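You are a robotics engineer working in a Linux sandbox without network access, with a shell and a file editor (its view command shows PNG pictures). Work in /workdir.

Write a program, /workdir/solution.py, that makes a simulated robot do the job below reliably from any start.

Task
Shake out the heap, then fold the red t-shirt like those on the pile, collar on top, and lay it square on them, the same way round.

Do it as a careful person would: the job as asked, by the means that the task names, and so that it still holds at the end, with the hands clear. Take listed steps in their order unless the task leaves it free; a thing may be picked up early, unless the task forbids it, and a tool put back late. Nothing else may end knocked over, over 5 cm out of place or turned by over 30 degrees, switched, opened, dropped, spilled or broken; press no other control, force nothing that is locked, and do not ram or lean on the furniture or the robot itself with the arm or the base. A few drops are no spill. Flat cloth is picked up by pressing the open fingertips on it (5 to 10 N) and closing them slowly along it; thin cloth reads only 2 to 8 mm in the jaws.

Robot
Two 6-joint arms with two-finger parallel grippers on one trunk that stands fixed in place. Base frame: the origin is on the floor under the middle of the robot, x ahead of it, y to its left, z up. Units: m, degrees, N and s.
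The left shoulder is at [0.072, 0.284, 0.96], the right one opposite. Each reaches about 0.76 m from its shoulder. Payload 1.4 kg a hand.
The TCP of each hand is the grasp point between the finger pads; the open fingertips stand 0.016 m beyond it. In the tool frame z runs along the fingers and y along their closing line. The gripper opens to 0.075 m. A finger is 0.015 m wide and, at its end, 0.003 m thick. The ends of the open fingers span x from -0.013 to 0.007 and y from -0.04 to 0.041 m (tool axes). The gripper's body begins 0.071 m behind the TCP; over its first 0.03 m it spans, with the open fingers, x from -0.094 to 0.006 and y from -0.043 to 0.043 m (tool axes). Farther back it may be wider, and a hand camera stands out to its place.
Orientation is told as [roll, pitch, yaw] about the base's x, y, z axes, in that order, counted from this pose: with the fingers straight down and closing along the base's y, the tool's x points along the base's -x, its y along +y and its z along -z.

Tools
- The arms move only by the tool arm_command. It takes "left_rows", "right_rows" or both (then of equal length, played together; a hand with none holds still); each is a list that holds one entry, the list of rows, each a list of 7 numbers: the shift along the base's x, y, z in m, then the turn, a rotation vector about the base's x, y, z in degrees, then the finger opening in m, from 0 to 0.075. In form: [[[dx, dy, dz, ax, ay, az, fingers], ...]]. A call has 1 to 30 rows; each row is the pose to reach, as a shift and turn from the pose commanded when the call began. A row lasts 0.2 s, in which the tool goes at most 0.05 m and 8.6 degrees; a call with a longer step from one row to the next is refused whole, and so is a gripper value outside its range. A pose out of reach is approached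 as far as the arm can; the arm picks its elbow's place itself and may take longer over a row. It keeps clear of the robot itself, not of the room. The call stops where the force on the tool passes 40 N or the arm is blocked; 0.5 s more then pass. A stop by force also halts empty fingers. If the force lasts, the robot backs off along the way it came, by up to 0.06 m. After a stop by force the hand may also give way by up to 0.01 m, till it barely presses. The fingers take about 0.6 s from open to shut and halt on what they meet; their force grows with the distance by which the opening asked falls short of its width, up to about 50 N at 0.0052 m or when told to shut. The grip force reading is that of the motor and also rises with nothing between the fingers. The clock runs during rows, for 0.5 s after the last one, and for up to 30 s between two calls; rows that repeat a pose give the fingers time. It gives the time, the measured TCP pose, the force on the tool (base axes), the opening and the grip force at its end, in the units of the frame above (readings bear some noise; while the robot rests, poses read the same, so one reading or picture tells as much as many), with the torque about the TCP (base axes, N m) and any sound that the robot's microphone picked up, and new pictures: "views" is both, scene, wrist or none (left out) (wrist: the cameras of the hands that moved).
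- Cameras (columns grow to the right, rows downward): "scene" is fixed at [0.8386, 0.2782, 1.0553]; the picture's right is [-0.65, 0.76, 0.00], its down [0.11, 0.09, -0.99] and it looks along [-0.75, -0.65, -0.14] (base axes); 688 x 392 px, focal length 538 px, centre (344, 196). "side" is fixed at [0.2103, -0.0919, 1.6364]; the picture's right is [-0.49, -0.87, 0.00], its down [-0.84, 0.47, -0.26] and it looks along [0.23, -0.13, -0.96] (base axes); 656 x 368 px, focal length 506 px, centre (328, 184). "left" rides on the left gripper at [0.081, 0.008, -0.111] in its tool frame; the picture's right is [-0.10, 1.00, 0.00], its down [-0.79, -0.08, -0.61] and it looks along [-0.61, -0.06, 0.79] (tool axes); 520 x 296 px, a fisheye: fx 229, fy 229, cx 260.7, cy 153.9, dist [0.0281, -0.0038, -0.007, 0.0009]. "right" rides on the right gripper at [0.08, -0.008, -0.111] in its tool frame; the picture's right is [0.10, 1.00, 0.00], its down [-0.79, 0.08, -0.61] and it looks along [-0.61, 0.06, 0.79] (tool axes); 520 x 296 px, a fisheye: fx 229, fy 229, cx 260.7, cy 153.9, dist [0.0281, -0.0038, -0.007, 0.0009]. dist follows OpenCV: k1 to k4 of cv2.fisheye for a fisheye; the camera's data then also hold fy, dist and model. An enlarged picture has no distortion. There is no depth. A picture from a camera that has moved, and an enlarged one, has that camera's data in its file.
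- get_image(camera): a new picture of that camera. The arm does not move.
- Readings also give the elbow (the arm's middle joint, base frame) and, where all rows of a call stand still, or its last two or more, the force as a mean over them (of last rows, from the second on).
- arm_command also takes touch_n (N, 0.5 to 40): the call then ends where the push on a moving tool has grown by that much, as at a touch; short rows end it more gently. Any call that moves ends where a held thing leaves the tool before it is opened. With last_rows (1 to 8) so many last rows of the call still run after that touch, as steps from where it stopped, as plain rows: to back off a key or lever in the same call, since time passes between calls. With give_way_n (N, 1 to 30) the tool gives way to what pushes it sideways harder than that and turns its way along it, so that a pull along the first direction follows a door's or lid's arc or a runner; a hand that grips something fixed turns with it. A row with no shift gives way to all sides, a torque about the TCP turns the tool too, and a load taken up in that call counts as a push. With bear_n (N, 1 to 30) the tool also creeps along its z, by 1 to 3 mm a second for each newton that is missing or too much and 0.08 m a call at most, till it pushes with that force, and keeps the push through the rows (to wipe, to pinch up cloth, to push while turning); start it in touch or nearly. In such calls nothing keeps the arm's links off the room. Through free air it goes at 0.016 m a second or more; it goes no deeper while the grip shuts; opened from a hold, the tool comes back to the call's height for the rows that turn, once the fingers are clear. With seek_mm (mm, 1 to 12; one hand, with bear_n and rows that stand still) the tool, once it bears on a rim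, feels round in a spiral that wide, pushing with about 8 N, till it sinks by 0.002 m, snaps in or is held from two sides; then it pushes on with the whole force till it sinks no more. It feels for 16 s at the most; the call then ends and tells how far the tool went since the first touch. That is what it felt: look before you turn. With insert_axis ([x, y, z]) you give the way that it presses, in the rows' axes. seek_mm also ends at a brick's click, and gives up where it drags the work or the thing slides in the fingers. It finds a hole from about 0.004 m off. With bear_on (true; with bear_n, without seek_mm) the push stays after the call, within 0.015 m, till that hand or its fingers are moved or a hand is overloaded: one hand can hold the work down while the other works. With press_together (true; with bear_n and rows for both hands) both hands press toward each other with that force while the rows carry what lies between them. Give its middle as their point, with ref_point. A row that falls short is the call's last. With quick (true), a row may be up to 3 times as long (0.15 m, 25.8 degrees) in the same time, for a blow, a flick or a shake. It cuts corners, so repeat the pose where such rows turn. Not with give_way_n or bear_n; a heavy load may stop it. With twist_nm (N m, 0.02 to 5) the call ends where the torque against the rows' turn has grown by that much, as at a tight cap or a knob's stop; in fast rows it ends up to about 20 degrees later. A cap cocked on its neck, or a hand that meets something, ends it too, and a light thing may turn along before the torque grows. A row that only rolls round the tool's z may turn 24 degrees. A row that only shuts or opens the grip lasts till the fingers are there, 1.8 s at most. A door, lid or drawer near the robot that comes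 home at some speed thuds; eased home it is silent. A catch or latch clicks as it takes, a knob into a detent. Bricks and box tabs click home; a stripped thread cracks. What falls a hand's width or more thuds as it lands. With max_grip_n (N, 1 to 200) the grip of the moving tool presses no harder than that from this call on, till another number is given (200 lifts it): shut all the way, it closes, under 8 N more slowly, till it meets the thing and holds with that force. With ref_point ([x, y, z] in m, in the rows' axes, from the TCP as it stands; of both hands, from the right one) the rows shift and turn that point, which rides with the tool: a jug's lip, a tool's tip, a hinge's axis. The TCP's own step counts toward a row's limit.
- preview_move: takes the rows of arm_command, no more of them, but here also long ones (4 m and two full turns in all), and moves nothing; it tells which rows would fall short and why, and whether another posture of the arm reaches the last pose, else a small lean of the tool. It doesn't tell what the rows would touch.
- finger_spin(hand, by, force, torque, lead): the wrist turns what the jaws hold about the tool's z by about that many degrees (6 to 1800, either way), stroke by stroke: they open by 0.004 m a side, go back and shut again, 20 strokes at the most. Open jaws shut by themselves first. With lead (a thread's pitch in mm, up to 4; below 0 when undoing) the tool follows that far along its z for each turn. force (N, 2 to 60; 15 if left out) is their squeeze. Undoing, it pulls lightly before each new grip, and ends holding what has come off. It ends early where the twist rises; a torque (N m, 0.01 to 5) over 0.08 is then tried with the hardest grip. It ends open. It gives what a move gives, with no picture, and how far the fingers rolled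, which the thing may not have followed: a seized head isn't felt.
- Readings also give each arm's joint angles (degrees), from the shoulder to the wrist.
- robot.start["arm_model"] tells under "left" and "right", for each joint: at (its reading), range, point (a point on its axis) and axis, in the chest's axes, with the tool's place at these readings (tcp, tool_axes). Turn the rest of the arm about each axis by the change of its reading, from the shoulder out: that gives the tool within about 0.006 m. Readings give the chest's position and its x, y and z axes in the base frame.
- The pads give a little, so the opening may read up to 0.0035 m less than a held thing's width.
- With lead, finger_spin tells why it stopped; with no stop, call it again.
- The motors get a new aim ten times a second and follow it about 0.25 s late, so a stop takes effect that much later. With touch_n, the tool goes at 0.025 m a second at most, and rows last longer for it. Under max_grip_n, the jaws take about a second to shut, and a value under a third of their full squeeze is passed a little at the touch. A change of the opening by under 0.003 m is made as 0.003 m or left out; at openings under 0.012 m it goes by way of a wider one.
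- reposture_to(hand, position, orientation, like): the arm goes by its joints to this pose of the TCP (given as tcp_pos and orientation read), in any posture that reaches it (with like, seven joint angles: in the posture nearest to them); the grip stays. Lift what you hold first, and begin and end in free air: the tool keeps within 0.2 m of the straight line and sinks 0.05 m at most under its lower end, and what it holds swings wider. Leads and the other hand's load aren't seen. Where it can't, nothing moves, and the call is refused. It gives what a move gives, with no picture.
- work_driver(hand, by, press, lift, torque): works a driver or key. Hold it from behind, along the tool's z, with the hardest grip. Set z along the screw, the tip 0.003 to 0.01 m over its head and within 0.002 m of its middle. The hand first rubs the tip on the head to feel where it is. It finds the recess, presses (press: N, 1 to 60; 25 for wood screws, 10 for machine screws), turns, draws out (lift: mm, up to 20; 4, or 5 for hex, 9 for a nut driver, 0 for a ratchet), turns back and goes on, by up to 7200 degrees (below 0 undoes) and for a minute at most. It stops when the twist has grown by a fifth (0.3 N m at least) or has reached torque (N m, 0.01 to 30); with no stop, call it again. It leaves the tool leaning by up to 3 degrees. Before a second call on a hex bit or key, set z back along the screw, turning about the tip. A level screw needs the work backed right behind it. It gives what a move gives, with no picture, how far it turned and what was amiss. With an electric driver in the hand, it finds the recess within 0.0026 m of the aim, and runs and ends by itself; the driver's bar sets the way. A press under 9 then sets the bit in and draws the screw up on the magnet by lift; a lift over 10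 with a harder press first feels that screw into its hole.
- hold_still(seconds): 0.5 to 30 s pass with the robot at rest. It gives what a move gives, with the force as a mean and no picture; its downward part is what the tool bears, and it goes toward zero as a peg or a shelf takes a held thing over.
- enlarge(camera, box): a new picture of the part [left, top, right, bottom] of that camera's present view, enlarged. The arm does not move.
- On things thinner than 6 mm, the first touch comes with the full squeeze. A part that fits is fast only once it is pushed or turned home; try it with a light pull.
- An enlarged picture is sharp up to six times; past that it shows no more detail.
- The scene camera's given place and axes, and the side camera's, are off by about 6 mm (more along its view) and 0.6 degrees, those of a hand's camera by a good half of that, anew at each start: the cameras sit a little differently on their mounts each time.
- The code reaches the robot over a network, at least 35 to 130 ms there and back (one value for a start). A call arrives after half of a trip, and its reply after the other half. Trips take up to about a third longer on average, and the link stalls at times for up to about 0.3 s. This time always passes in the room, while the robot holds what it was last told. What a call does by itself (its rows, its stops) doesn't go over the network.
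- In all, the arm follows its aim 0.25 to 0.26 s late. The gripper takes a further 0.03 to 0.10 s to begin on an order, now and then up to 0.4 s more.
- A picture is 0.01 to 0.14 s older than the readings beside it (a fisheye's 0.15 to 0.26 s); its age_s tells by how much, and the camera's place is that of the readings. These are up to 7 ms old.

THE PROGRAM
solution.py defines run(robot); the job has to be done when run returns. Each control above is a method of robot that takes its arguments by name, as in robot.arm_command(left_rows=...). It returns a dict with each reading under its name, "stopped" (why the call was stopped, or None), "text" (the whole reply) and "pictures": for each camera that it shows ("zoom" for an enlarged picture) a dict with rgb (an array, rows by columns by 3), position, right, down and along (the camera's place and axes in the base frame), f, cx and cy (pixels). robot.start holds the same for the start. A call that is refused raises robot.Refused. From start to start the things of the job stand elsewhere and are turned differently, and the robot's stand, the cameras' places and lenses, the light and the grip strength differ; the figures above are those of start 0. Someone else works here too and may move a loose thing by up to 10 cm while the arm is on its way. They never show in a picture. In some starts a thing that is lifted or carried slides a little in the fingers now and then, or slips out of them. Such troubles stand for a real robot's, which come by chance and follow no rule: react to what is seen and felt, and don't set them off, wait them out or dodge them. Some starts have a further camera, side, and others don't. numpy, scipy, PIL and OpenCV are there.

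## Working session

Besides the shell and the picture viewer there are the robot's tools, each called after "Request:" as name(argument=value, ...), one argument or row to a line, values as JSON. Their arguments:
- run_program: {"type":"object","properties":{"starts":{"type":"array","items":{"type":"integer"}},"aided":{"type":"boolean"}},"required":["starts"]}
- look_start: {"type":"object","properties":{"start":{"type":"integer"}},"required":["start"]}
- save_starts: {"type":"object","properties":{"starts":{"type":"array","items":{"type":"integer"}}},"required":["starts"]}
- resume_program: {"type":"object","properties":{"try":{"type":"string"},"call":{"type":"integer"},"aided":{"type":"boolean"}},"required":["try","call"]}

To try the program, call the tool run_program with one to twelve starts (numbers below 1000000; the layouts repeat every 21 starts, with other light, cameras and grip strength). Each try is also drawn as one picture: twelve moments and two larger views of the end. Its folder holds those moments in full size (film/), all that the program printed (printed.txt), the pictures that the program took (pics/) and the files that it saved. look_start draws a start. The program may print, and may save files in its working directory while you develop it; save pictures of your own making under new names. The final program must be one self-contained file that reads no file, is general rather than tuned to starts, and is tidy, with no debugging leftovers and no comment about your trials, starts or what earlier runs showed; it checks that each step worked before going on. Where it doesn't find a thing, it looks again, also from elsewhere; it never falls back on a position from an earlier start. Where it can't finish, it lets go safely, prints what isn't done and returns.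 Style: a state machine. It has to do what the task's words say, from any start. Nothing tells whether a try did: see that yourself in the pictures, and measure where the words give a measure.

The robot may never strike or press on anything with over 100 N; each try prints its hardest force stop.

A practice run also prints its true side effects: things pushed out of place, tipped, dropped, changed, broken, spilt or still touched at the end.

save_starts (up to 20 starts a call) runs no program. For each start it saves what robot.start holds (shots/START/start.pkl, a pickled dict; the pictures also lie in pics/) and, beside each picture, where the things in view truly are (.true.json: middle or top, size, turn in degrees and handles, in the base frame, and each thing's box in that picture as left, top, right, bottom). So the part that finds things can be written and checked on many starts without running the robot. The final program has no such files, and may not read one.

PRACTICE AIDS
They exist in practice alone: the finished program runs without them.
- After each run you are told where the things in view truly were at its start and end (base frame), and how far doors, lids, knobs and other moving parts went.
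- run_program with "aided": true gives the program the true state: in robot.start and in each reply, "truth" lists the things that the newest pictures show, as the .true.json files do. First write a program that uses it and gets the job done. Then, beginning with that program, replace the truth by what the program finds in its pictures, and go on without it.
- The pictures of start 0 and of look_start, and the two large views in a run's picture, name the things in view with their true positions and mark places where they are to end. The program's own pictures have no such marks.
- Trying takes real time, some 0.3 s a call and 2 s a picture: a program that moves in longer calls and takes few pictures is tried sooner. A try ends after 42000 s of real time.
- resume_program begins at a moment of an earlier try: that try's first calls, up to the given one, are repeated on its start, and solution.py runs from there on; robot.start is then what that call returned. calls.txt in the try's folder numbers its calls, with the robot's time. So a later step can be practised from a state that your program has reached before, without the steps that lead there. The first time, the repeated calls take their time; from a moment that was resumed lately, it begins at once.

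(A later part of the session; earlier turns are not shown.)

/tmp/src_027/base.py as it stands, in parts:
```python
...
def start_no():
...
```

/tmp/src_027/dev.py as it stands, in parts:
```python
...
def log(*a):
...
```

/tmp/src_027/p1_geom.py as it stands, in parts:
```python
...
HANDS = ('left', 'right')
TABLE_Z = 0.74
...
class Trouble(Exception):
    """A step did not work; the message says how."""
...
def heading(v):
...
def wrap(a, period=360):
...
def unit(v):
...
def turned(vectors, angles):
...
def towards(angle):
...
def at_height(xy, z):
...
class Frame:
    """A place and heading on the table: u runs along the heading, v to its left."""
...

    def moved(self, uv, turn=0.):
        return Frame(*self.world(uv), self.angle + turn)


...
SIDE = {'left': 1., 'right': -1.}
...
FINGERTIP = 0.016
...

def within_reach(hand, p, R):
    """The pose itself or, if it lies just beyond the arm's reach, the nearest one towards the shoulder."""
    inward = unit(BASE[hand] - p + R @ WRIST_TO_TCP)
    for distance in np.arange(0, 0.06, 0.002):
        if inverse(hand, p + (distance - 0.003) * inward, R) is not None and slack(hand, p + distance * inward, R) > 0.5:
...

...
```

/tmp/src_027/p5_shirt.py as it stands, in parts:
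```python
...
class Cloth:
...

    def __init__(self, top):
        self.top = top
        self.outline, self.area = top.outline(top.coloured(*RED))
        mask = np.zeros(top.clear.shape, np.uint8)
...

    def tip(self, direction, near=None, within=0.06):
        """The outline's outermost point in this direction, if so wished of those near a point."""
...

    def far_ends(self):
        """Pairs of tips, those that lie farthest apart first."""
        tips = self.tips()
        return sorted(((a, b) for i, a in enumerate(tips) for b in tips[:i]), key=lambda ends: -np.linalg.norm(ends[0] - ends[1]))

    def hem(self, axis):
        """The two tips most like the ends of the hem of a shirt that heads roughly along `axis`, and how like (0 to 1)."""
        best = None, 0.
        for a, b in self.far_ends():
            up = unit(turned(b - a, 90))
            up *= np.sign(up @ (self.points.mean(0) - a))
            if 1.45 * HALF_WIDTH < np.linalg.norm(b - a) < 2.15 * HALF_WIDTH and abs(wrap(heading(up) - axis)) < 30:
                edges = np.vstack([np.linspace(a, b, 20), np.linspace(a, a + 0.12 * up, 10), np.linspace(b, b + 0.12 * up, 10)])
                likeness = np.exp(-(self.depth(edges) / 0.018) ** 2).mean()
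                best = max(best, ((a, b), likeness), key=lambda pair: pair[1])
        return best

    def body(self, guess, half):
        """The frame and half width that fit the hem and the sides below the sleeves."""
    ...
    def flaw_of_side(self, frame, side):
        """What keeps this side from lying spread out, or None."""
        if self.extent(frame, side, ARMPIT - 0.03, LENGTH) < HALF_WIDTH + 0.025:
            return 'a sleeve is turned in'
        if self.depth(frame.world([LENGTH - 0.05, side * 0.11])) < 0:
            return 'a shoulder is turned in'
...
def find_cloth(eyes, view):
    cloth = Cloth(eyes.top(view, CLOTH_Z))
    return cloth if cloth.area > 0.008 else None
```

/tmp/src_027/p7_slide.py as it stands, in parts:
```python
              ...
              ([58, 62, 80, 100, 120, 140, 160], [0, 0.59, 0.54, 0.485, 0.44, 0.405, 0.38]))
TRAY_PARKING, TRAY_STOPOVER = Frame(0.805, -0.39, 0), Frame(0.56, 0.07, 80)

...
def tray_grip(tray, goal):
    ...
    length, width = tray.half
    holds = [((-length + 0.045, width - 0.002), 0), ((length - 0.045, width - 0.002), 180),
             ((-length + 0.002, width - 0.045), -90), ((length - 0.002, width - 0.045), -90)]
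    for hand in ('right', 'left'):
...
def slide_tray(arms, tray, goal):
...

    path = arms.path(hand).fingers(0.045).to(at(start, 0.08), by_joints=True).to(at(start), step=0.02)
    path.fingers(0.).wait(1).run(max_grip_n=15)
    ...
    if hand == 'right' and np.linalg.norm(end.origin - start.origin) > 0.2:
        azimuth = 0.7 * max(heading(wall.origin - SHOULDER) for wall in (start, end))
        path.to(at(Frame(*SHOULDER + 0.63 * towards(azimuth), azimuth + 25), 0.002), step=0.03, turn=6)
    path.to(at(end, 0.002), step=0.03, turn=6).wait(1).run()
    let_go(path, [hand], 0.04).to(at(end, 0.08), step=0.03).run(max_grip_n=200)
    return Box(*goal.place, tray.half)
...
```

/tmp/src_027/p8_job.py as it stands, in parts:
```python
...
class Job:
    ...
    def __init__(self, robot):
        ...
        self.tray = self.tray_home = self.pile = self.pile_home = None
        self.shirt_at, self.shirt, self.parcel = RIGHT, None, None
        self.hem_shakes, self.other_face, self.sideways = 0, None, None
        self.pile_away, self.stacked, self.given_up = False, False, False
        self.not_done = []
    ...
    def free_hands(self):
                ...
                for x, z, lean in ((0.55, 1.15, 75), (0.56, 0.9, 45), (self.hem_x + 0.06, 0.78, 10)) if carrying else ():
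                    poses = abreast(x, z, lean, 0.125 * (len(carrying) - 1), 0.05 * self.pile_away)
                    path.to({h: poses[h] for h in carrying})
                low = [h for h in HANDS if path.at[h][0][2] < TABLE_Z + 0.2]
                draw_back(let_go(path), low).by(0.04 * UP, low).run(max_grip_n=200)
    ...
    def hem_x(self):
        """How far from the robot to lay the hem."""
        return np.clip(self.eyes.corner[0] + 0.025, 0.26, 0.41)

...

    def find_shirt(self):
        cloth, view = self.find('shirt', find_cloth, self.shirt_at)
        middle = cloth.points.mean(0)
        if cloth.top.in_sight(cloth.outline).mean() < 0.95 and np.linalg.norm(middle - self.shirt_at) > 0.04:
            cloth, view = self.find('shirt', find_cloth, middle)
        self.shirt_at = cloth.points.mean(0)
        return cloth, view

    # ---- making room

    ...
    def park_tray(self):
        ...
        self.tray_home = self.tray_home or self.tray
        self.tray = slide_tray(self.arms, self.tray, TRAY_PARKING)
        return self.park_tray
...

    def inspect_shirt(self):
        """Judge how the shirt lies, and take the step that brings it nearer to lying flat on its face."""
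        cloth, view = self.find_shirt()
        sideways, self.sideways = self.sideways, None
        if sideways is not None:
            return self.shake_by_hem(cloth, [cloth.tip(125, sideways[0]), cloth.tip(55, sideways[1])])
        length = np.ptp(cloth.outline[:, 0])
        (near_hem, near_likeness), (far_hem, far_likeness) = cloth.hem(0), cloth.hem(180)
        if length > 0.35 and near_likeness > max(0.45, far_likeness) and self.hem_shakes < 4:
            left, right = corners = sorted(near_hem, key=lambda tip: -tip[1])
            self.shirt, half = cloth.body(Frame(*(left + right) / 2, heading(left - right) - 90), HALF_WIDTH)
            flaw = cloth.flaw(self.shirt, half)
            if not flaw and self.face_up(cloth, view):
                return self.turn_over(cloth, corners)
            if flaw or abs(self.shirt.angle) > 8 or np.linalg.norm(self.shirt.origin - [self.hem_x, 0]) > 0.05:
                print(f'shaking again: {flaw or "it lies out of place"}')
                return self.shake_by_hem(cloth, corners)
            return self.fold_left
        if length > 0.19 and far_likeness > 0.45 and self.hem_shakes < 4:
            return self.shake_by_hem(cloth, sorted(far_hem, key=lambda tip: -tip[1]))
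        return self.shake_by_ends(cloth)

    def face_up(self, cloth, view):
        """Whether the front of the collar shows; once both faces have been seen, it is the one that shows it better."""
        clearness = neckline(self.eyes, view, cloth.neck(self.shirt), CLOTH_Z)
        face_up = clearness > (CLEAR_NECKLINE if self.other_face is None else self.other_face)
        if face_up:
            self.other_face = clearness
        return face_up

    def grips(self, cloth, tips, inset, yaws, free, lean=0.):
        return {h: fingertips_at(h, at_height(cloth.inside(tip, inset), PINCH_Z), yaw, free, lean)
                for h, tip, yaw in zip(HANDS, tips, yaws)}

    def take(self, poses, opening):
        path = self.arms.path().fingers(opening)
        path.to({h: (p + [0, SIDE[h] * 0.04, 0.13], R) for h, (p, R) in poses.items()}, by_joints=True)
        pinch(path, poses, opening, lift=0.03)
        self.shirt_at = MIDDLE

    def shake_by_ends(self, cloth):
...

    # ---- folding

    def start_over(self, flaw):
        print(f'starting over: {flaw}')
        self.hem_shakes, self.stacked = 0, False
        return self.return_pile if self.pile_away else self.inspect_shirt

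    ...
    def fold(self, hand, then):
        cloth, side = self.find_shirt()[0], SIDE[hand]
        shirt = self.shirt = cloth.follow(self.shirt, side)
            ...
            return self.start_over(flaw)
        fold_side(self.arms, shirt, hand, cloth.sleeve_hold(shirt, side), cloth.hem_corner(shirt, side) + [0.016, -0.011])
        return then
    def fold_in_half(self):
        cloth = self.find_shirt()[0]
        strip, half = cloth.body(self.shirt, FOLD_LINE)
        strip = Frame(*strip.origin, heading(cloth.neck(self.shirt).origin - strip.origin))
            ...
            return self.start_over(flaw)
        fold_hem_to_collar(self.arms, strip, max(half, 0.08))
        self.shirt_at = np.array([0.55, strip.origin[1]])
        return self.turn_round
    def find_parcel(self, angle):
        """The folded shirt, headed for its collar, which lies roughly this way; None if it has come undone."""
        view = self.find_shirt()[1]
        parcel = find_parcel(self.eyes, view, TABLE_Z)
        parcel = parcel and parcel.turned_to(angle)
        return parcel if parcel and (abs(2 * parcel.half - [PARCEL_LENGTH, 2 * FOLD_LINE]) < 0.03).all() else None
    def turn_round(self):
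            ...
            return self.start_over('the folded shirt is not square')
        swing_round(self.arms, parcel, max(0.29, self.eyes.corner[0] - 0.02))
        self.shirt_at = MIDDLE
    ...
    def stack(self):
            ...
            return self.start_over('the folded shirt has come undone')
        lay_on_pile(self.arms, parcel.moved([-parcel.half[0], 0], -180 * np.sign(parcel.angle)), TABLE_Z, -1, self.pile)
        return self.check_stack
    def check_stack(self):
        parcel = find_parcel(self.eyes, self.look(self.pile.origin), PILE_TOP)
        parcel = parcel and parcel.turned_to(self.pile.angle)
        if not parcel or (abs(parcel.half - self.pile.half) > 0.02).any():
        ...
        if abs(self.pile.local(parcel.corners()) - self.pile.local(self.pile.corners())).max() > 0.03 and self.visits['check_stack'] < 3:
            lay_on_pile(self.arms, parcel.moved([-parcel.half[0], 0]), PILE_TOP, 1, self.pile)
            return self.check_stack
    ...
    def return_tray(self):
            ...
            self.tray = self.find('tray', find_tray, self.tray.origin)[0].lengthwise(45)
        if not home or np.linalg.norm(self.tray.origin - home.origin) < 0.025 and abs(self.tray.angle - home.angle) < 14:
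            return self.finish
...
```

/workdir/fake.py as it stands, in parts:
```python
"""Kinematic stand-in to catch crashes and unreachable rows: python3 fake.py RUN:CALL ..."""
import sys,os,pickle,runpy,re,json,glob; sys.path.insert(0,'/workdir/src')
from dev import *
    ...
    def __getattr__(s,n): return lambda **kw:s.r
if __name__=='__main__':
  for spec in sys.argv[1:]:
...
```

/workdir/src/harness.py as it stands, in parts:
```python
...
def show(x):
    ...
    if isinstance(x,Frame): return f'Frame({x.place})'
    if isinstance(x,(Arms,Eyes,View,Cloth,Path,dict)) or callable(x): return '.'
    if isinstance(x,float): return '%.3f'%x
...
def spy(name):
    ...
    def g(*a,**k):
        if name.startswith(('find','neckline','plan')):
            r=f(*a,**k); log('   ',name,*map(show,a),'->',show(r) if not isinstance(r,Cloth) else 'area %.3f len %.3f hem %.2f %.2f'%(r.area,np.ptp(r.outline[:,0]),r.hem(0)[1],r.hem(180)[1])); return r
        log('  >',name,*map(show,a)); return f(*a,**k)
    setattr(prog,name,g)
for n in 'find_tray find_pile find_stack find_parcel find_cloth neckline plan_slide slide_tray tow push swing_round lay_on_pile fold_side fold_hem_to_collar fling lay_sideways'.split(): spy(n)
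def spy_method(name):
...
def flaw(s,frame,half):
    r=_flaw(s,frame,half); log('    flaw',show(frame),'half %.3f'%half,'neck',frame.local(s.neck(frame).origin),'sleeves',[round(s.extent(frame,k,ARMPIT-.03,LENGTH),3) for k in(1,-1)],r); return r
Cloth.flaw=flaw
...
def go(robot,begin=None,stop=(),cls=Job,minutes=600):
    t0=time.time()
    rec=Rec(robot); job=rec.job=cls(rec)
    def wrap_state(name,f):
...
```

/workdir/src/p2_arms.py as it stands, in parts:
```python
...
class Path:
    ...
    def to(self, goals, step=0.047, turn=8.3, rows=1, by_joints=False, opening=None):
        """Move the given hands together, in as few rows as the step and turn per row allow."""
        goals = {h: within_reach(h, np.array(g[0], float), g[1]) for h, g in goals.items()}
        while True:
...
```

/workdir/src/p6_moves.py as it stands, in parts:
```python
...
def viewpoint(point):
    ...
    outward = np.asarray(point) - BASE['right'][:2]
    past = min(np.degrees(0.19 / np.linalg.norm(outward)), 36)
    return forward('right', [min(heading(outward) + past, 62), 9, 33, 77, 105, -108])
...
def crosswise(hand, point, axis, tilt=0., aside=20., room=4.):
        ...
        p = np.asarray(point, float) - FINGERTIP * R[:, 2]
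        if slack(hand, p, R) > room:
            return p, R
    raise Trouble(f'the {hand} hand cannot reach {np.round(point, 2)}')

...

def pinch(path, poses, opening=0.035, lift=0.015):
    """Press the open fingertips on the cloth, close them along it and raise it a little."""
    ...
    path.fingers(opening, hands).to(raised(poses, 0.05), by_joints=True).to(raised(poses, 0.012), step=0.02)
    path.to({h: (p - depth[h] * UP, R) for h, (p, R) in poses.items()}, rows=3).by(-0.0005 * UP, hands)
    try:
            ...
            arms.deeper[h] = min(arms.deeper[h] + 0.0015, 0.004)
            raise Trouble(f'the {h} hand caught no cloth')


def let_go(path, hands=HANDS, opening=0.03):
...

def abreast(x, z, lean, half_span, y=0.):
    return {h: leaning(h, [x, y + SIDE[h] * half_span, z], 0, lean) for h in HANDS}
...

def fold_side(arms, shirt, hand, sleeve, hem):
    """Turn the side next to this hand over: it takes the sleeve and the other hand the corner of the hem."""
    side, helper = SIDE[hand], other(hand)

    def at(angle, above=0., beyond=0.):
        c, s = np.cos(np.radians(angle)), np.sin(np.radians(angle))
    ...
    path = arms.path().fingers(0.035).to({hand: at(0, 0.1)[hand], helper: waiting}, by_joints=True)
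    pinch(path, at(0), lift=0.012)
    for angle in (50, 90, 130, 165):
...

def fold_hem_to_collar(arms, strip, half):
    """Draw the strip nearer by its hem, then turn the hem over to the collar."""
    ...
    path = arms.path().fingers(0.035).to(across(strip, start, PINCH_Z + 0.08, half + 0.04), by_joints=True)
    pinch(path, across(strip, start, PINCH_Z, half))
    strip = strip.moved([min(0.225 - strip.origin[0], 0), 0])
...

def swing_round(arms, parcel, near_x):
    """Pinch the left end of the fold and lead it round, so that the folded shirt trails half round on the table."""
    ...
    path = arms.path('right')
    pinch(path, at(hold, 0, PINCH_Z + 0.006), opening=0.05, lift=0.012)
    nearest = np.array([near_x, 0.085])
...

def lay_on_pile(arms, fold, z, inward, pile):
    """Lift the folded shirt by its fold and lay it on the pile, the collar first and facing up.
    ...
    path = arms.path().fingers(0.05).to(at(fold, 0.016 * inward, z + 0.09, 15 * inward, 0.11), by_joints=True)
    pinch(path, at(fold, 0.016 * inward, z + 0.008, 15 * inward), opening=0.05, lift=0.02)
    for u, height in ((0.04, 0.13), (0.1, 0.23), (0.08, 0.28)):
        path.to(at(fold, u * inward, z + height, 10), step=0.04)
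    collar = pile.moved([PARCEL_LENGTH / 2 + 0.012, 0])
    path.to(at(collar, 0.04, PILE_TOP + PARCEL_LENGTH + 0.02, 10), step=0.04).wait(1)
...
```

```bash
cd /workdir && python3 - <<'E'
def edit(f,*pairs):
    s=open(f).read()
    for a,b in pairs:
        if isinstance(a,tuple): i=s.index(a[0]); j=s.index(a[1],i); s=s[:i]+b+s[j:]
        else:
            assert a in s,(f,a); s=s.replace(a,b)
    open(f,'w').write(s)
open('ed.py','w').write('''def edit(f,*pairs):
    f='/workdir/src/'+f; s=open(f).read()
    for a,b in pairs:
        if isinstance(a,tuple): i=s.index(a[0]); j=s.index(a[1],i) if a[1] else len(s); s=s[:i]+b+s[j:]
        else:
            assert a in s,(f,a); s=s.replace(a,b)
    open(f,'w').write(s)
''')
from ed import edit
edit('p1_geom.py',
('def within_reach(hand, p, R):','def within_reach(hand, p, R, most=0.06):'),
('np.arange(0, 0.06, 0.002)','np.arange(0, most, 0.002)'),
('''        if slack(hand, p, R) > room:
            return p, R
    raise Trouble(f'the {hand} hand cannot reach {np.round(p, 2)}')''','''        if slack(hand, p, R) > room and (p[2] > 0.93 or clear_of_trunk(p, R)):
            return p, R
    raise Trouble(f'the {hand} hand cannot reach {np.round(p, 2)}')'''))
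edit('p2_arms.py',("within_reach(h, np.array(g[0], float), g[1]) for","within_reach(h, np.array(g[0], float), g[1], 0.15) for"))
edit('p5_shirt.py',
(('    def __init__(self, top):','        self.outline, self.area'),'''    def __init__(self, eyes, view, z=CLOTH_Z):
        self.eyes, self.view, self.top = eyes, view, eyes.top(view, z)
        top = self.top
'''),
('''    def tip(self, direction, near=None''','''    def offset(self, reply, hand, point):
        """How far the outline around this point lies off its place, by the close view of a hand above it."""
        x, y, z = point
        top = self.eyes.top(self.eyes.view(reply, hand), z + 0.004, (x - 0.055, x + 0.055, y - 0.055, y + 0.055), 0.0025)
        shifts = np.mgrid[-0.026:0.027:0.002, -0.026:0.027:0.002].reshape(2, -1).T
        expected = np.clip(0.5 + self.depth(top.points[top.clear] - shifts[:, None]) / 0.008, 0, 1)
        misfit = abs(expected - top.coloured(*RED)[top.clear]).mean(1) + 30 * (shifts ** 2).sum(1)
        if misfit.min() > 0.25:
            raise Trouble('the shirt is no longer where it was seen')
        return shifts[misfit.argmin()]

    def tip(self, direction, near=None'''),
(('    def far_ends','    def hem(self'),'''    def far_ends(self):
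        """Pairs of tips, left one first; those that lie farthest apart come first."""
        tips = sorted(self.tips(), key=lambda tip: tip[1])
        return sorted(((a, b) for i, a in enumerate(tips) for b in tips[:i]), key=lambda ends: -np.linalg.norm(ends[0] - ends[1]))

    def sleeve_tips(self):
        """The outermost points of the far half, as far as the hands reach, of a shirt that heads away from the robot."""
        x, y = self.outline.T
        far = self.outline[(x < 0.67) & (x > min(self.points[:, 0].mean(), 0.6))]
        return [far[(far @ towards(direction)).argmax()] for direction in (70, -70)]

    def sleeve_tips_askew(self):
        """Laid down by a sleeve and the opposite corner, the shirt has its other sleeve nearest, on that corner's side."""
        nearest, ends = self.tip(180), self.far_ends()[0]
        return sorted([nearest, max(ends, key=lambda end: np.linalg.norm(end - nearest))], key=lambda tip: -tip[1])

'''),
(('    def hem(self, axis)','    def body'),'''    def hem(self):
        """The two near tips that are most like the ends of the hem, and how like (0 to 1)."""
        best = None, 0.
        for a, b in self.far_ends():
            up = unit(turned(b - a, 90))
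            if 1.45 * HALF_WIDTH < np.linalg.norm(b - a) < 2.15 * HALF_WIDTH and abs(heading(up)) < 30:
                edges = np.vstack([np.linspace(a, b, 20), np.linspace(a, a + 0.12 * up, 10), np.linspace(b, b + 0.12 * up, 10)])
                likeness = np.exp(-(self.depth(edges) / 0.018) ** 2).mean()
                best = max(best, ((a, b), likeness), key=lambda pair: pair[1])
        return best

'''),
('''        if self.extent(frame, side, ARMPIT - 0.03, LENGTH) < HALF_WIDTH + 0.025:
            return 'a sleeve is turned in'
''','''        if self.extent(frame, side, ARMPIT + 0.02, LENGTH) < HALF_WIDTH - 0.012:
            return 'a sleeve is turned far in'
'''),
("    cloth = Cloth(eyes.top(view, CLOTH_Z))","    cloth = Cloth(eyes, view)"))
edit('p6_moves.py',
("    past = min(np.degrees(0.19 / np.linalg.norm(outward)), 36)","    past = np.interp(np.linalg.norm(outward), [0.235, 0.32], [0, 20])"),
(('def pinch(','    path.to({h: (p - depth'),'''def pinch(path, cloth, poses, opening=0.035, lift=0.015):
    """Aim from close by, press the open fingertips on the cloth, close them along it and raise it a little.

    Returns how far the cloth lay off the poses.
    """
    arms, hands = path.arms, list(poses)
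    depth = {h: np.interp(np.linalg.norm((p - BASE[h])[:2]), [0.3, 0.5], [0.008, 0.011]) + arms.deeper[h]
             for h, (p, R) in poses.items()}
    reply = path.fingers(opening, hands).to(raised(poses, 0.055), by_joints=True).wait(2).run(views='wrist')
    offsets = {h: cloth.offset(reply, h, p + FINGERTIP * R[:, 2]) for h, (p, R) in poses.items()}
    poses = {h: (p + at_height(offsets[h], 0), R) for h, (p, R) in poses.items()}
    path.to(raised(poses, 0.012), step=0.02)
'''),
("""            raise Trouble(f'the {h} hand caught no cloth')
""","""            raise Trouble(f'the {h} hand caught no cloth')
    return np.mean(list(offsets.values()), 0)
"""),
(('def abreast','def fold_side'),'''class Spread:
    """The shirt held between both hands, which keep the turn that they had to it at the pinch."""

    def __init__(self, arms):
        self.arms = arms
        line = (arms.aim['left'][0] - arms.aim['right'][0])[:2]
        self.half_span = np.clip(np.linalg.norm(line) / 2, 0.125, 0.22)
        self.rolls = {h: np.clip(wrap(heading(arms.aim[h][1][:, 1]) - heading(line)), -105, 105) for h in HANDS}

    def at(self, x, z, lean, y=0.):
        return {h: leaning(h, [x, y + SIDE[h] * self.half_span, z], 0, lean, self.rolls[h]) for h in HANDS}

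    def lift(self):
        y = np.mean([p[1] for p, R in self.arms.aim.values()])
        self.arms.path().to(self.at(0.44, 1.02, 42, y / 2)).to(self.at(0.45, 1.27, 75)).run()

    def stretch(self):
        """Part the hands step by step, until the cloth holds them back."""
        while True:
            reached = (self.arms.reply['left_tcp_pos'][1] - self.arms.reply['right_tcp_pos'][1]) / 2
            if self.half_span - reached > 0.009 or reached > 0.28:
                self.half_span = reached + 0.002
                return
            self.half_span += 0.02
            self.arms.path().to(self.at(0.45, 1.27, 75)).run()

    def shake(self):
        path = self.arms.path()
        for x, z in ((0.52, 1.2), (0.42, 1.32), (0.52, 1.2), (0.42, 1.32), (0.45, 1.27)):
            path.to(self.at(x, z, 75), step=0.149, turn=25).wait(1)
        path.run(quick=True)

    def lay_away(self, near_x):
        """Let the lower edge touch the table near the robot and lay the rest down beyond it."""
        start = max(near_x - 0.02, 0.3)
        path = self.arms.path().to(self.at(start, 1.17, 40)).wait(1)
        path.to(self.at(0.67, 1.17 - (0.67 - start) / 1.1, 38), step=0.04).to(self.at(0.67, TABLE_Z + 0.04, 38), step=0.03)
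        draw_back(let_go(path)).by([-0.03, 0, 0.05]).run()

    def fling(self, end_x):
        """Swing the hanging shirt out over the table and draw it down flat towards the robot."""
        path = self.arms.path().to(self.at(0.33, 1.22, 70))
        path.run()
        for x, z, lean in ((0.42, 1.22, 70), (0.55, 1.21, 78), (0.66, 1.17, 82), (0.67, 1.15, 82), (0.67, 1.04, 74),
                           (0.63, 0.91, 54), (0.57, 0.83, 36)):
            path.to(self.at(x, z, lean), step=0.149, turn=25)
        path.run(quick=True)
        draw_back(let_go(path.to(self.at(end_x, TABLE_Z + 0.028, 4), step=0.035))).run()

    def lay_sideways(self, near_x, far_x):
        """Lay the held edge in line with the robot's view: the left hand's end far, the right hand's near."""
        def at(near, far, y, z):
            points = {'left': np.array([far, y, z]), 'right': np.array([near, y, z])}
            azimuths = {h: heading(points[h] - BASE[h]) for h in HANDS}
            return {h: leaning(h, points[h], azimuths[h], 28, max(self.rolls[h] - 90 - azimuths[h], -105)) for h in HANDS}

        path = self.arms.path().to(self.at(0.42, 1.05, 40)).to(at(0.33, 0.57, -0.1, 1.17))
        path.to(at(near_x - 0.01, far_x - 0.03, -0.18, 1.0)).to(at(near_x, far_x - 0.02, -0.14, 0.84))
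        path.to(at(near_x, far_x, 0., TABLE_Z + 0.026), step=0.035)
        draw_back(let_go(path)).run()


'''),
('def fold_side(arms, shirt, hand, sleeve, hem):','def fold_side(arms, cloth, shirt, hand):'),
('''    side, helper = SIDE[hand], other(hand)
''','''    side, helper = SIDE[hand], other(hand)
    sleeve, hem = cloth.sleeve_hold(shirt, side), cloth.hem_corner(shirt, side) + [0.016, -0.011]
'''),
('    pinch(path, at(0), lift=0.012)','    shirt = shirt.shifted(pinch(path, cloth, at(0), lift=0.012))'),
('def fold_hem_to_collar(arms, strip, half):','def fold_hem_to_collar(arms, cloth, strip, half):'),
('    pinch(path, across(strip, start, PINCH_Z, half))','    strip = strip.shifted(pinch(path, cloth, across(strip, start, PINCH_Z, half)))'),
('def swing_round(arms, parcel, near_x):','def swing_round(arms, cloth, parcel, near_x):'),
('    pinch(path, at(hold, 0,','    pinch(path, cloth, at(hold, 0,'),
('def lay_on_pile(arms, fold,','def lay_on_pile(arms, cloth, fold,'),
('''    pinch(path, at(fold, 0.016 * inward, z + 0.008, 15 * inward), opening=0.05, lift=0.02)
''','''    offset = pinch(path, cloth, at(fold, 0.016 * inward, z + 0.008, 15 * inward), opening=0.05, lift=0.02)
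'''),
("    collar = pile.moved(","    collar = pile.shifted(offset).moved("))
edit('p1_geom.py',("    def moved(self, uv","""    def shifted(self, xy):
        return Frame(*self.origin + xy, self.angle)

    def moved(self, uv"""))
edit('p7_slide.py',
("TRAY_PARKING, TRAY_STOPOVER = Frame(0.805, -0.39, 0), Frame(0.56, 0.07, 80)","TRAY_STOPOVER = Frame(0.56, 0.07, 80)"),
("""    holds = [((-length + 0.045, width - 0.002), 0), ((length - 0.045, width - 0.002), 180),
""","""    holds = [((-length + 0.045, width - 0.002), 0), ((-length + 0.025, width - 0.002), 0), ((length - 0.045, width - 0.002), 180),
"""),
("path = arms.path(hand).fingers(0.045)","path = arms.path(hand).fingers(0.06)"),
("""        azimuth = 0.7 * max(heading(wall.origin - SHOULDER) for wall in (start, end))
        path.to(at(Frame(*SHOULDER + 0.63 * towards(azimuth), azimuth + 25), 0.002), step=0.03, turn=6)
""","""        azimuth = 0.7 * max(heading(wall.origin - SHOULDER) for wall in (start, end))
        reach = max(np.linalg.norm(wall.origin - SHOULDER) for wall in (start, end)) - 0.04
        path.to(at(Frame(*SHOULDER + reach * towards(azimuth), azimuth + 25), 0.002), step=0.03, turn=6)
"""))
edit('p8_job.py',
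("        self.hem_shakes, self.other_face, self.sideways = 0, None, None\n","        self.laid, self.hem_shakes, self.sleeve_shakes, self.other_face = None, 0, 0, None\n"),
("""                    poses = abreast(x, z, lean, 0.125 * (len(carrying) - 1), 0.05 * self.pile_away)
                    path.to({h: poses[h] for h in carrying})
""","""                    path.to({h: leaning(h, [x, 0.05 * self.pile_away + 0.125 * SIDE[h] * (len(carrying) - 1), z], 0, lean)
                             for h in carrying})
"""),
("np.clip(self.eyes.corner[0] + 0.025, 0.26, 0.41)","np.clip(self.eyes.corner[0] + 0.025, 0.26, 0.415)"),
("slide_tray(self.arms, self.tray, TRAY_PARKING)","slide_tray(self.arms, self.tray, Frame(min(self.eyes.corner[0] + 0.54, 0.79), -0.39, 0))"),
(('    def find_shirt(self)','    # ---- making room'),'''    def find_shirt(self):
        cloth = self.find('shirt', find_cloth, self.shirt_at)[0]
        middle = cloth.points.mean(0)
        if cloth.top.in_sight(cloth.outline).mean() < 0.95 and np.linalg.norm(middle - self.shirt_at) > 0.04:
            cloth = self.find('shirt', find_cloth, middle)[0]
        self.shirt_at = cloth.points.mean(0)
        return cloth

'''),
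(('    def inspect_shirt','    # ---- folding'),'''    def inspect_shirt(self):
        """Judge how the shirt lies, and take the step that brings it nearer to lying flat on its face."""
        cloth = self.find_shirt()
        if self.laid == 'sideways':
            ends = self.sideways_ends()
            return self.shake_by_hem(cloth, [cloth.tip(125, (ends[0], 0)), cloth.tip(55, (ends[1], 0))], (-40, 40), 15, 26)
        corners, likeness = cloth.hem()
        if self.laid == 'upright' and likeness > 0.6:
            left, right = corners
            self.shirt, half = cloth.body(Frame(*(left + right) / 2, heading(left - right) - 90), HALF_WIDTH)
            flaw = cloth.flaw(self.shirt, half)
            if not flaw and self.face_up(cloth):
                return self.turn_over(cloth, corners)
            if not flaw and abs(self.shirt.angle) < 8 and np.linalg.norm(self.shirt.origin - [self.hem_x, 0]) < 0.04:
                return self.fold_left
            if not flaw or self.hem_shakes < 2:
                return self.shake_by_hem(cloth, corners)
        if self.laid == 'upright' and self.sleeve_shakes < 3:
            return self.shake_by_ends(cloth, [cloth.sleeve_tips()])
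        self.sleeve_shakes, self.other_face = 0, None
        return self.shake_by_ends(cloth, [cloth.sleeve_tips_askew()] if self.laid == 'askew' else cloth.far_ends()[:4])

    def face_up(self, cloth):
        """Whether the front of the collar shows; once both faces have been seen, it is the one that shows it better."""
        clearness = neckline(self.eyes, cloth.view, cloth.neck(self.shirt), CLOTH_Z)
        face_up = clearness > (CLEAR_NECKLINE if self.other_face is None else self.other_face)
        if face_up:
            self.other_face = clearness
        return face_up

    def grips(self, cloth, tips, inset, yaws, free, lean=0.):
        return {h: fingertips_at(h, at_height(cloth.inside(tip, inset), PINCH_Z), yaw, free, lean)
                for h, tip, yaw in zip(HANDS, tips, yaws)}

    def take(self, cloth, poses, opening):
        path = self.arms.path().fingers(opening)
        path.to({h: (p + [0, SIDE[h] * 0.04, 0.13], R) for h, (p, R) in poses.items()}, by_joints=True)
        pinch(path, cloth, poses, opening, lift=0.03)
        self.shirt_at, self.laid = MIDDLE, None
        return Spread(self.arms)

    def shake_by_ends(self, cloth, choices):
        """Take the shirt by the first pair of tips that is within reach, stretch it and shake it out."""
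        for tips in choices:
            try:
                poses = self.grips(cloth, tips, 0.008, [heading(tip - BASE[h][:2]) for h, tip in zip(HANDS, tips)], 30)
            except Trouble:
                continue
            shirt = self.take(cloth, poses, 0.03)
            shirt.lift()
            shirt.stretch()
            shirt.shake()
            shirt.stretch()
            shirt.lay_away(self.hem_x)
            self.laid = 'askew' if shirt.half_span > 0.255 else 'upright'
            self.hem_shakes, self.sleeve_shakes = 0, self.sleeve_shakes + 1
            return self.inspect_shirt
        return self.draw_to_middle(cloth)

    def draw_to_middle(self, cloth):
        """Only one hand reaches the shirt: it lays it where both do."""
        hand = 'left' if self.shirt_at[1] > 0 else 'right'
        tip = cloth.tip(heading(np.array([self.hem_x + 0.1, 0]) - self.shirt_at))
        point = at_height(cloth.inside(tip, 0.01), PINCH_Z)
        path = self.arms.path().to({other(hand): ASIDE[other(hand)]}, by_joints=True)
        pinch(path, cloth, {hand: fingertips_at(hand, point, heading(point - BASE[hand]), 60)}, 0.03)
        path.to({hand: leaning(hand, [self.hem_x + 0.08, -SIDE[hand] * 0.06, 0.775], SIDE[hand] * -40)}, step=0.035)
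        draw_back(let_go(path, [hand]), [hand]).run()
        self.shirt_at, self.laid = MIDDLE, None
        return self.inspect_shirt

    def shake_by_hem(self, cloth, corners, yaws=(0, 0), free=25, lean=0.):
        self.hem_shakes += 1
        shirt = self.take(cloth, self.grips(cloth, corners, 0.014, yaws, free, lean), 0.04)
        shirt.half_span = min(shirt.half_span, 0.14)
        shirt.lift()
        shirt.stretch()
        if self.hem_shakes % 2 == getattr(self, 'variant', 1):
            shirt.shake()
        shirt.fling(self.hem_x + 0.015)
        self.laid = 'upright'
        return self.inspect_shirt

    def sideways_ends(self):
        near_x = max(self.hem_x + 0.015, 0.29)
        return near_x, min(near_x + 0.285, 0.645)

    def turn_over(self, cloth, corners):
        """Lay the hem down sideways, so that the hands can then change corners."""
        self.take(cloth, self.grips(cloth, corners, 0.014, (0, 25), 15), 0.04).lay_sideways(*self.sideways_ends())
        self.laid, self.hem_shakes, self.sleeve_shakes = 'sideways', 0, 0
        return self.inspect_shirt

'''),
("        self.hem_shakes, self.stacked = 0, False\n","        self.hem_shakes, self.sleeve_shakes, self.stacked = 0, 0, False\n"),
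("cloth, side = self.find_shirt()[0], SIDE[hand]","cloth, side = self.find_shirt(), SIDE[hand]"),
("fold_side(self.arms, shirt, hand, cloth.sleeve_hold(shirt, side), cloth.hem_corner(shirt, side) + [0.016, -0.011])","fold_side(self.arms, cloth, shirt, hand)"),
("        cloth = self.find_shirt()[0]\n        strip","        cloth = self.find_shirt()\n        strip"),
("fold_hem_to_collar(self.arms, strip, max(half, 0.08))\n        self.shirt_at = np.array([0.55, strip.origin[1]])","fold_hem_to_collar(self.arms, cloth, strip, max(half, 0.08))\n        self.shirt_at, self.laid = np.array([0.55, strip.origin[1]]), None"),
("""        view = self.find_shirt()[1]
        parcel = find_parcel(self.eyes, view, TABLE_Z)
""","""        self.cloth = self.find_shirt()
        parcel = find_parcel(self.eyes, self.cloth.view, TABLE_Z)
"""),
("swing_round(self.arms, parcel,","swing_round(self.arms, self.cloth, parcel,"),
("lay_on_pile(self.arms, parcel.moved([-parcel.half[0], 0], -180","lay_on_pile(self.arms, self.cloth, parcel.moved([-parcel.half[0], 0], -180"),
("""        parcel = find_parcel(self.eyes, self.look(self.pile.origin), PILE_TOP)
""","""        view = self.look(self.pile.origin)
        parcel = find_parcel(self.eyes, view, PILE_TOP)
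"""),
("lay_on_pile(self.arms, parcel.moved([-parcel.half[0], 0]), PILE_TOP","lay_on_pile(self.arms, Cloth(self.eyes, view, PILE_TOP + 0.01), parcel.moved([-parcel.half[0], 0]), PILE_TOP"),
("self.shirt_at, self.shirt, self.parcel = RIGHT, None, None","self.shirt_at, self.cloth, self.shirt, self.parcel = RIGHT, None, None, None"),
("np.linalg.norm(self.tray.origin - home.origin) < 0.025 and","np.linalg.norm(self.tray.origin - home.origin) < 0.03 and"),
)
edit('harness.py',("'area %.3f len %.3f hem %.2f %.2f'%(r.area,np.ptp(r.outline[:,0]),r.hem(0)[1],r.hem(180)[1])","'area %.3f len %.3f hem %.2f'%(r.area,np.ptp(r.outline[:,0]),r.hem()[1])"),
(" fling lay_sideways'","'"),
("[round(s.extent(frame,k,ARMPIT-.03,LENGTH),3) for k in(1,-1)],r); return r","np.array([s.extent(frame,k,ARMPIT+.02,LENGTH) for k in(1,-1)]),r)\n    if r and s.area>.115: prog.neckline(s.eyes,s.view,s.neck(frame),CLOTH_Z)\n    return r"),
("STATES=","""_off=Cloth.offset
def offset(s,reply,hand,point):
    r=_off(s,reply,hand,point); log('    offset',hand,point[:2],(r*1000).round()); return r
Cloth.offset=offset
_st=Spread.stretch
def stretch(s): _st(s); log('    span %.3f'%s.half_span,{h:round(r) for h,r in s.rolls.items()})
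Spread.stretch=stretch
STATES="""),
("(Arms,Eyes,View,Cloth,Path,dict)","(Arms,Eyes,View,Cloth,Path,dict,list)"),
("job=rec.job=cls(rec)","job=rec.job=cls(rec); job.variant=start_no()%2"))
E
python3 build.py
cat > /tmp/k1.py <<'E'
import sys; sys.path.insert(0,'/workdir/src'); sys.path.insert(0,'/workdir')
from fake import *
f=Fake('016_start13:0'); A=Arms(f)
class C:
    offset=lambda *a:np.zeros(2)
    sleeve_hold=lambda *a:np.array([.32,.21])
    hem_corner=lambda *a:np.array([0,.16])
    inside=lambda s,t,i:np.array(t)
C=C(); J=Job(f); J.arms=A
def test(name,fn,pt=MIDDLE):
    A.path().to({'left':ASIDE['left'],'right':viewpoint(pt)},by_joints=True,opening=0.).run()
    f.bad=[]; f.close=[]; f.n=0; t=f.r['t']
    try: fn(); A.path().to({'left':ASIDE['left'],'right':viewpoint(pt)},by_joints=True,opening=0.).run(); e=''
    except Exception as x: e=repr(x)
    print(name,'t %.0f'%(f.r['t']-t),e,'bad',len(f.bad),[(b[:3],b[3].round(2),None if b[4] is None else b[4].round()) for b in f.bad[:2]],f.close)
if __name__=='__main__':
  for e in(.2,.25,.3,.35,.4):
    J.eyes.corner=np.array([e,.35]); hx=J.hem_x; print('hem_x',hx)
    S=Frame(hx,0,0); T=lambda *p:[np.array(q) for q in p]
    def span(v):
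        def st(s): s.half_span=v
        Spread.stretch=st
    span(.148)
    test(' fling',lambda:J.shake_by_hem(C,T((hx+.01,.15),(hx+.01,-.15))))
    test(' turn',lambda:J.turn_over(C,T((hx+.01,.15),(hx+.01,-.15))))
    a,b=J.sideways_ends(); test(' swap',lambda:J.shake_by_hem(C,T((a+.005,0),(b,0)),(-40,40),15,26))
    span(.22)
    test(' heap',lambda:J.shake_by_ends(C,[T((e+.06,-.19),(e+.135,-.35))]))
    test(' sleeves',lambda:J.shake_by_ends(C,[T((min(hx+.33,.66),.22),(min(hx+.33,.66),-.22))]))
    span(.27); test(' diag',lambda:J.shake_by_ends(C,[T((hx+.3,.22),(hx+.03,-.15))]))
    for h in HANDS: test(' fold '+h,lambda:fold_side(A,C,S,h))
    test(' half',lambda:fold_hem_to_collar(A,C,S,.085))
    test(' swing',lambda:swing_round(A,C,Box(.54,-.02,-4,[.102,.087]),max(.29,hx-.045)))
    P=Box(max(.42,hx+.055),-.24,2,[.102,.087])
    test(' lay',lambda:lay_on_pile(A,C,Frame(max(.29,hx-.045)+.3,-.02,3),TABLE_Z,-1,P))
    test(' relay',lambda:lay_on_pile(A,C,P.moved([-.1,0]),PILE_TOP,1,P))
E
python3 /tmp/k1.py | grep -v "[0-9]  bad 0 \[\] \[\]" | cut -c1-260
```

```text
hem_x 0.26Traceback (most recent call last):
  File "<stdin>", line 17, in <module>
  File "/workdir/ed.py", line 6, in edit
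    assert a in s,(f,a); s=s.replace(a,b)
           ^^^^^^
AssertionError: ('/workdir/src/p1_geom.py', "        if slack(hand, p, R) > room:\n            return p, R\n    raise Trouble(f'the {hand} hand cannot reach {np.round(p, 2)}')")
Traceback (most recent call last):
  File "/tmp/k1.py", line 23, in <module>
    span(.148)
    ~~~~^^^^^^
  File "/tmp/k1.py", line 22, in span
    Spread.stretch=st
    ^^^^^^
NameError: name 'Spread' is not defined
```

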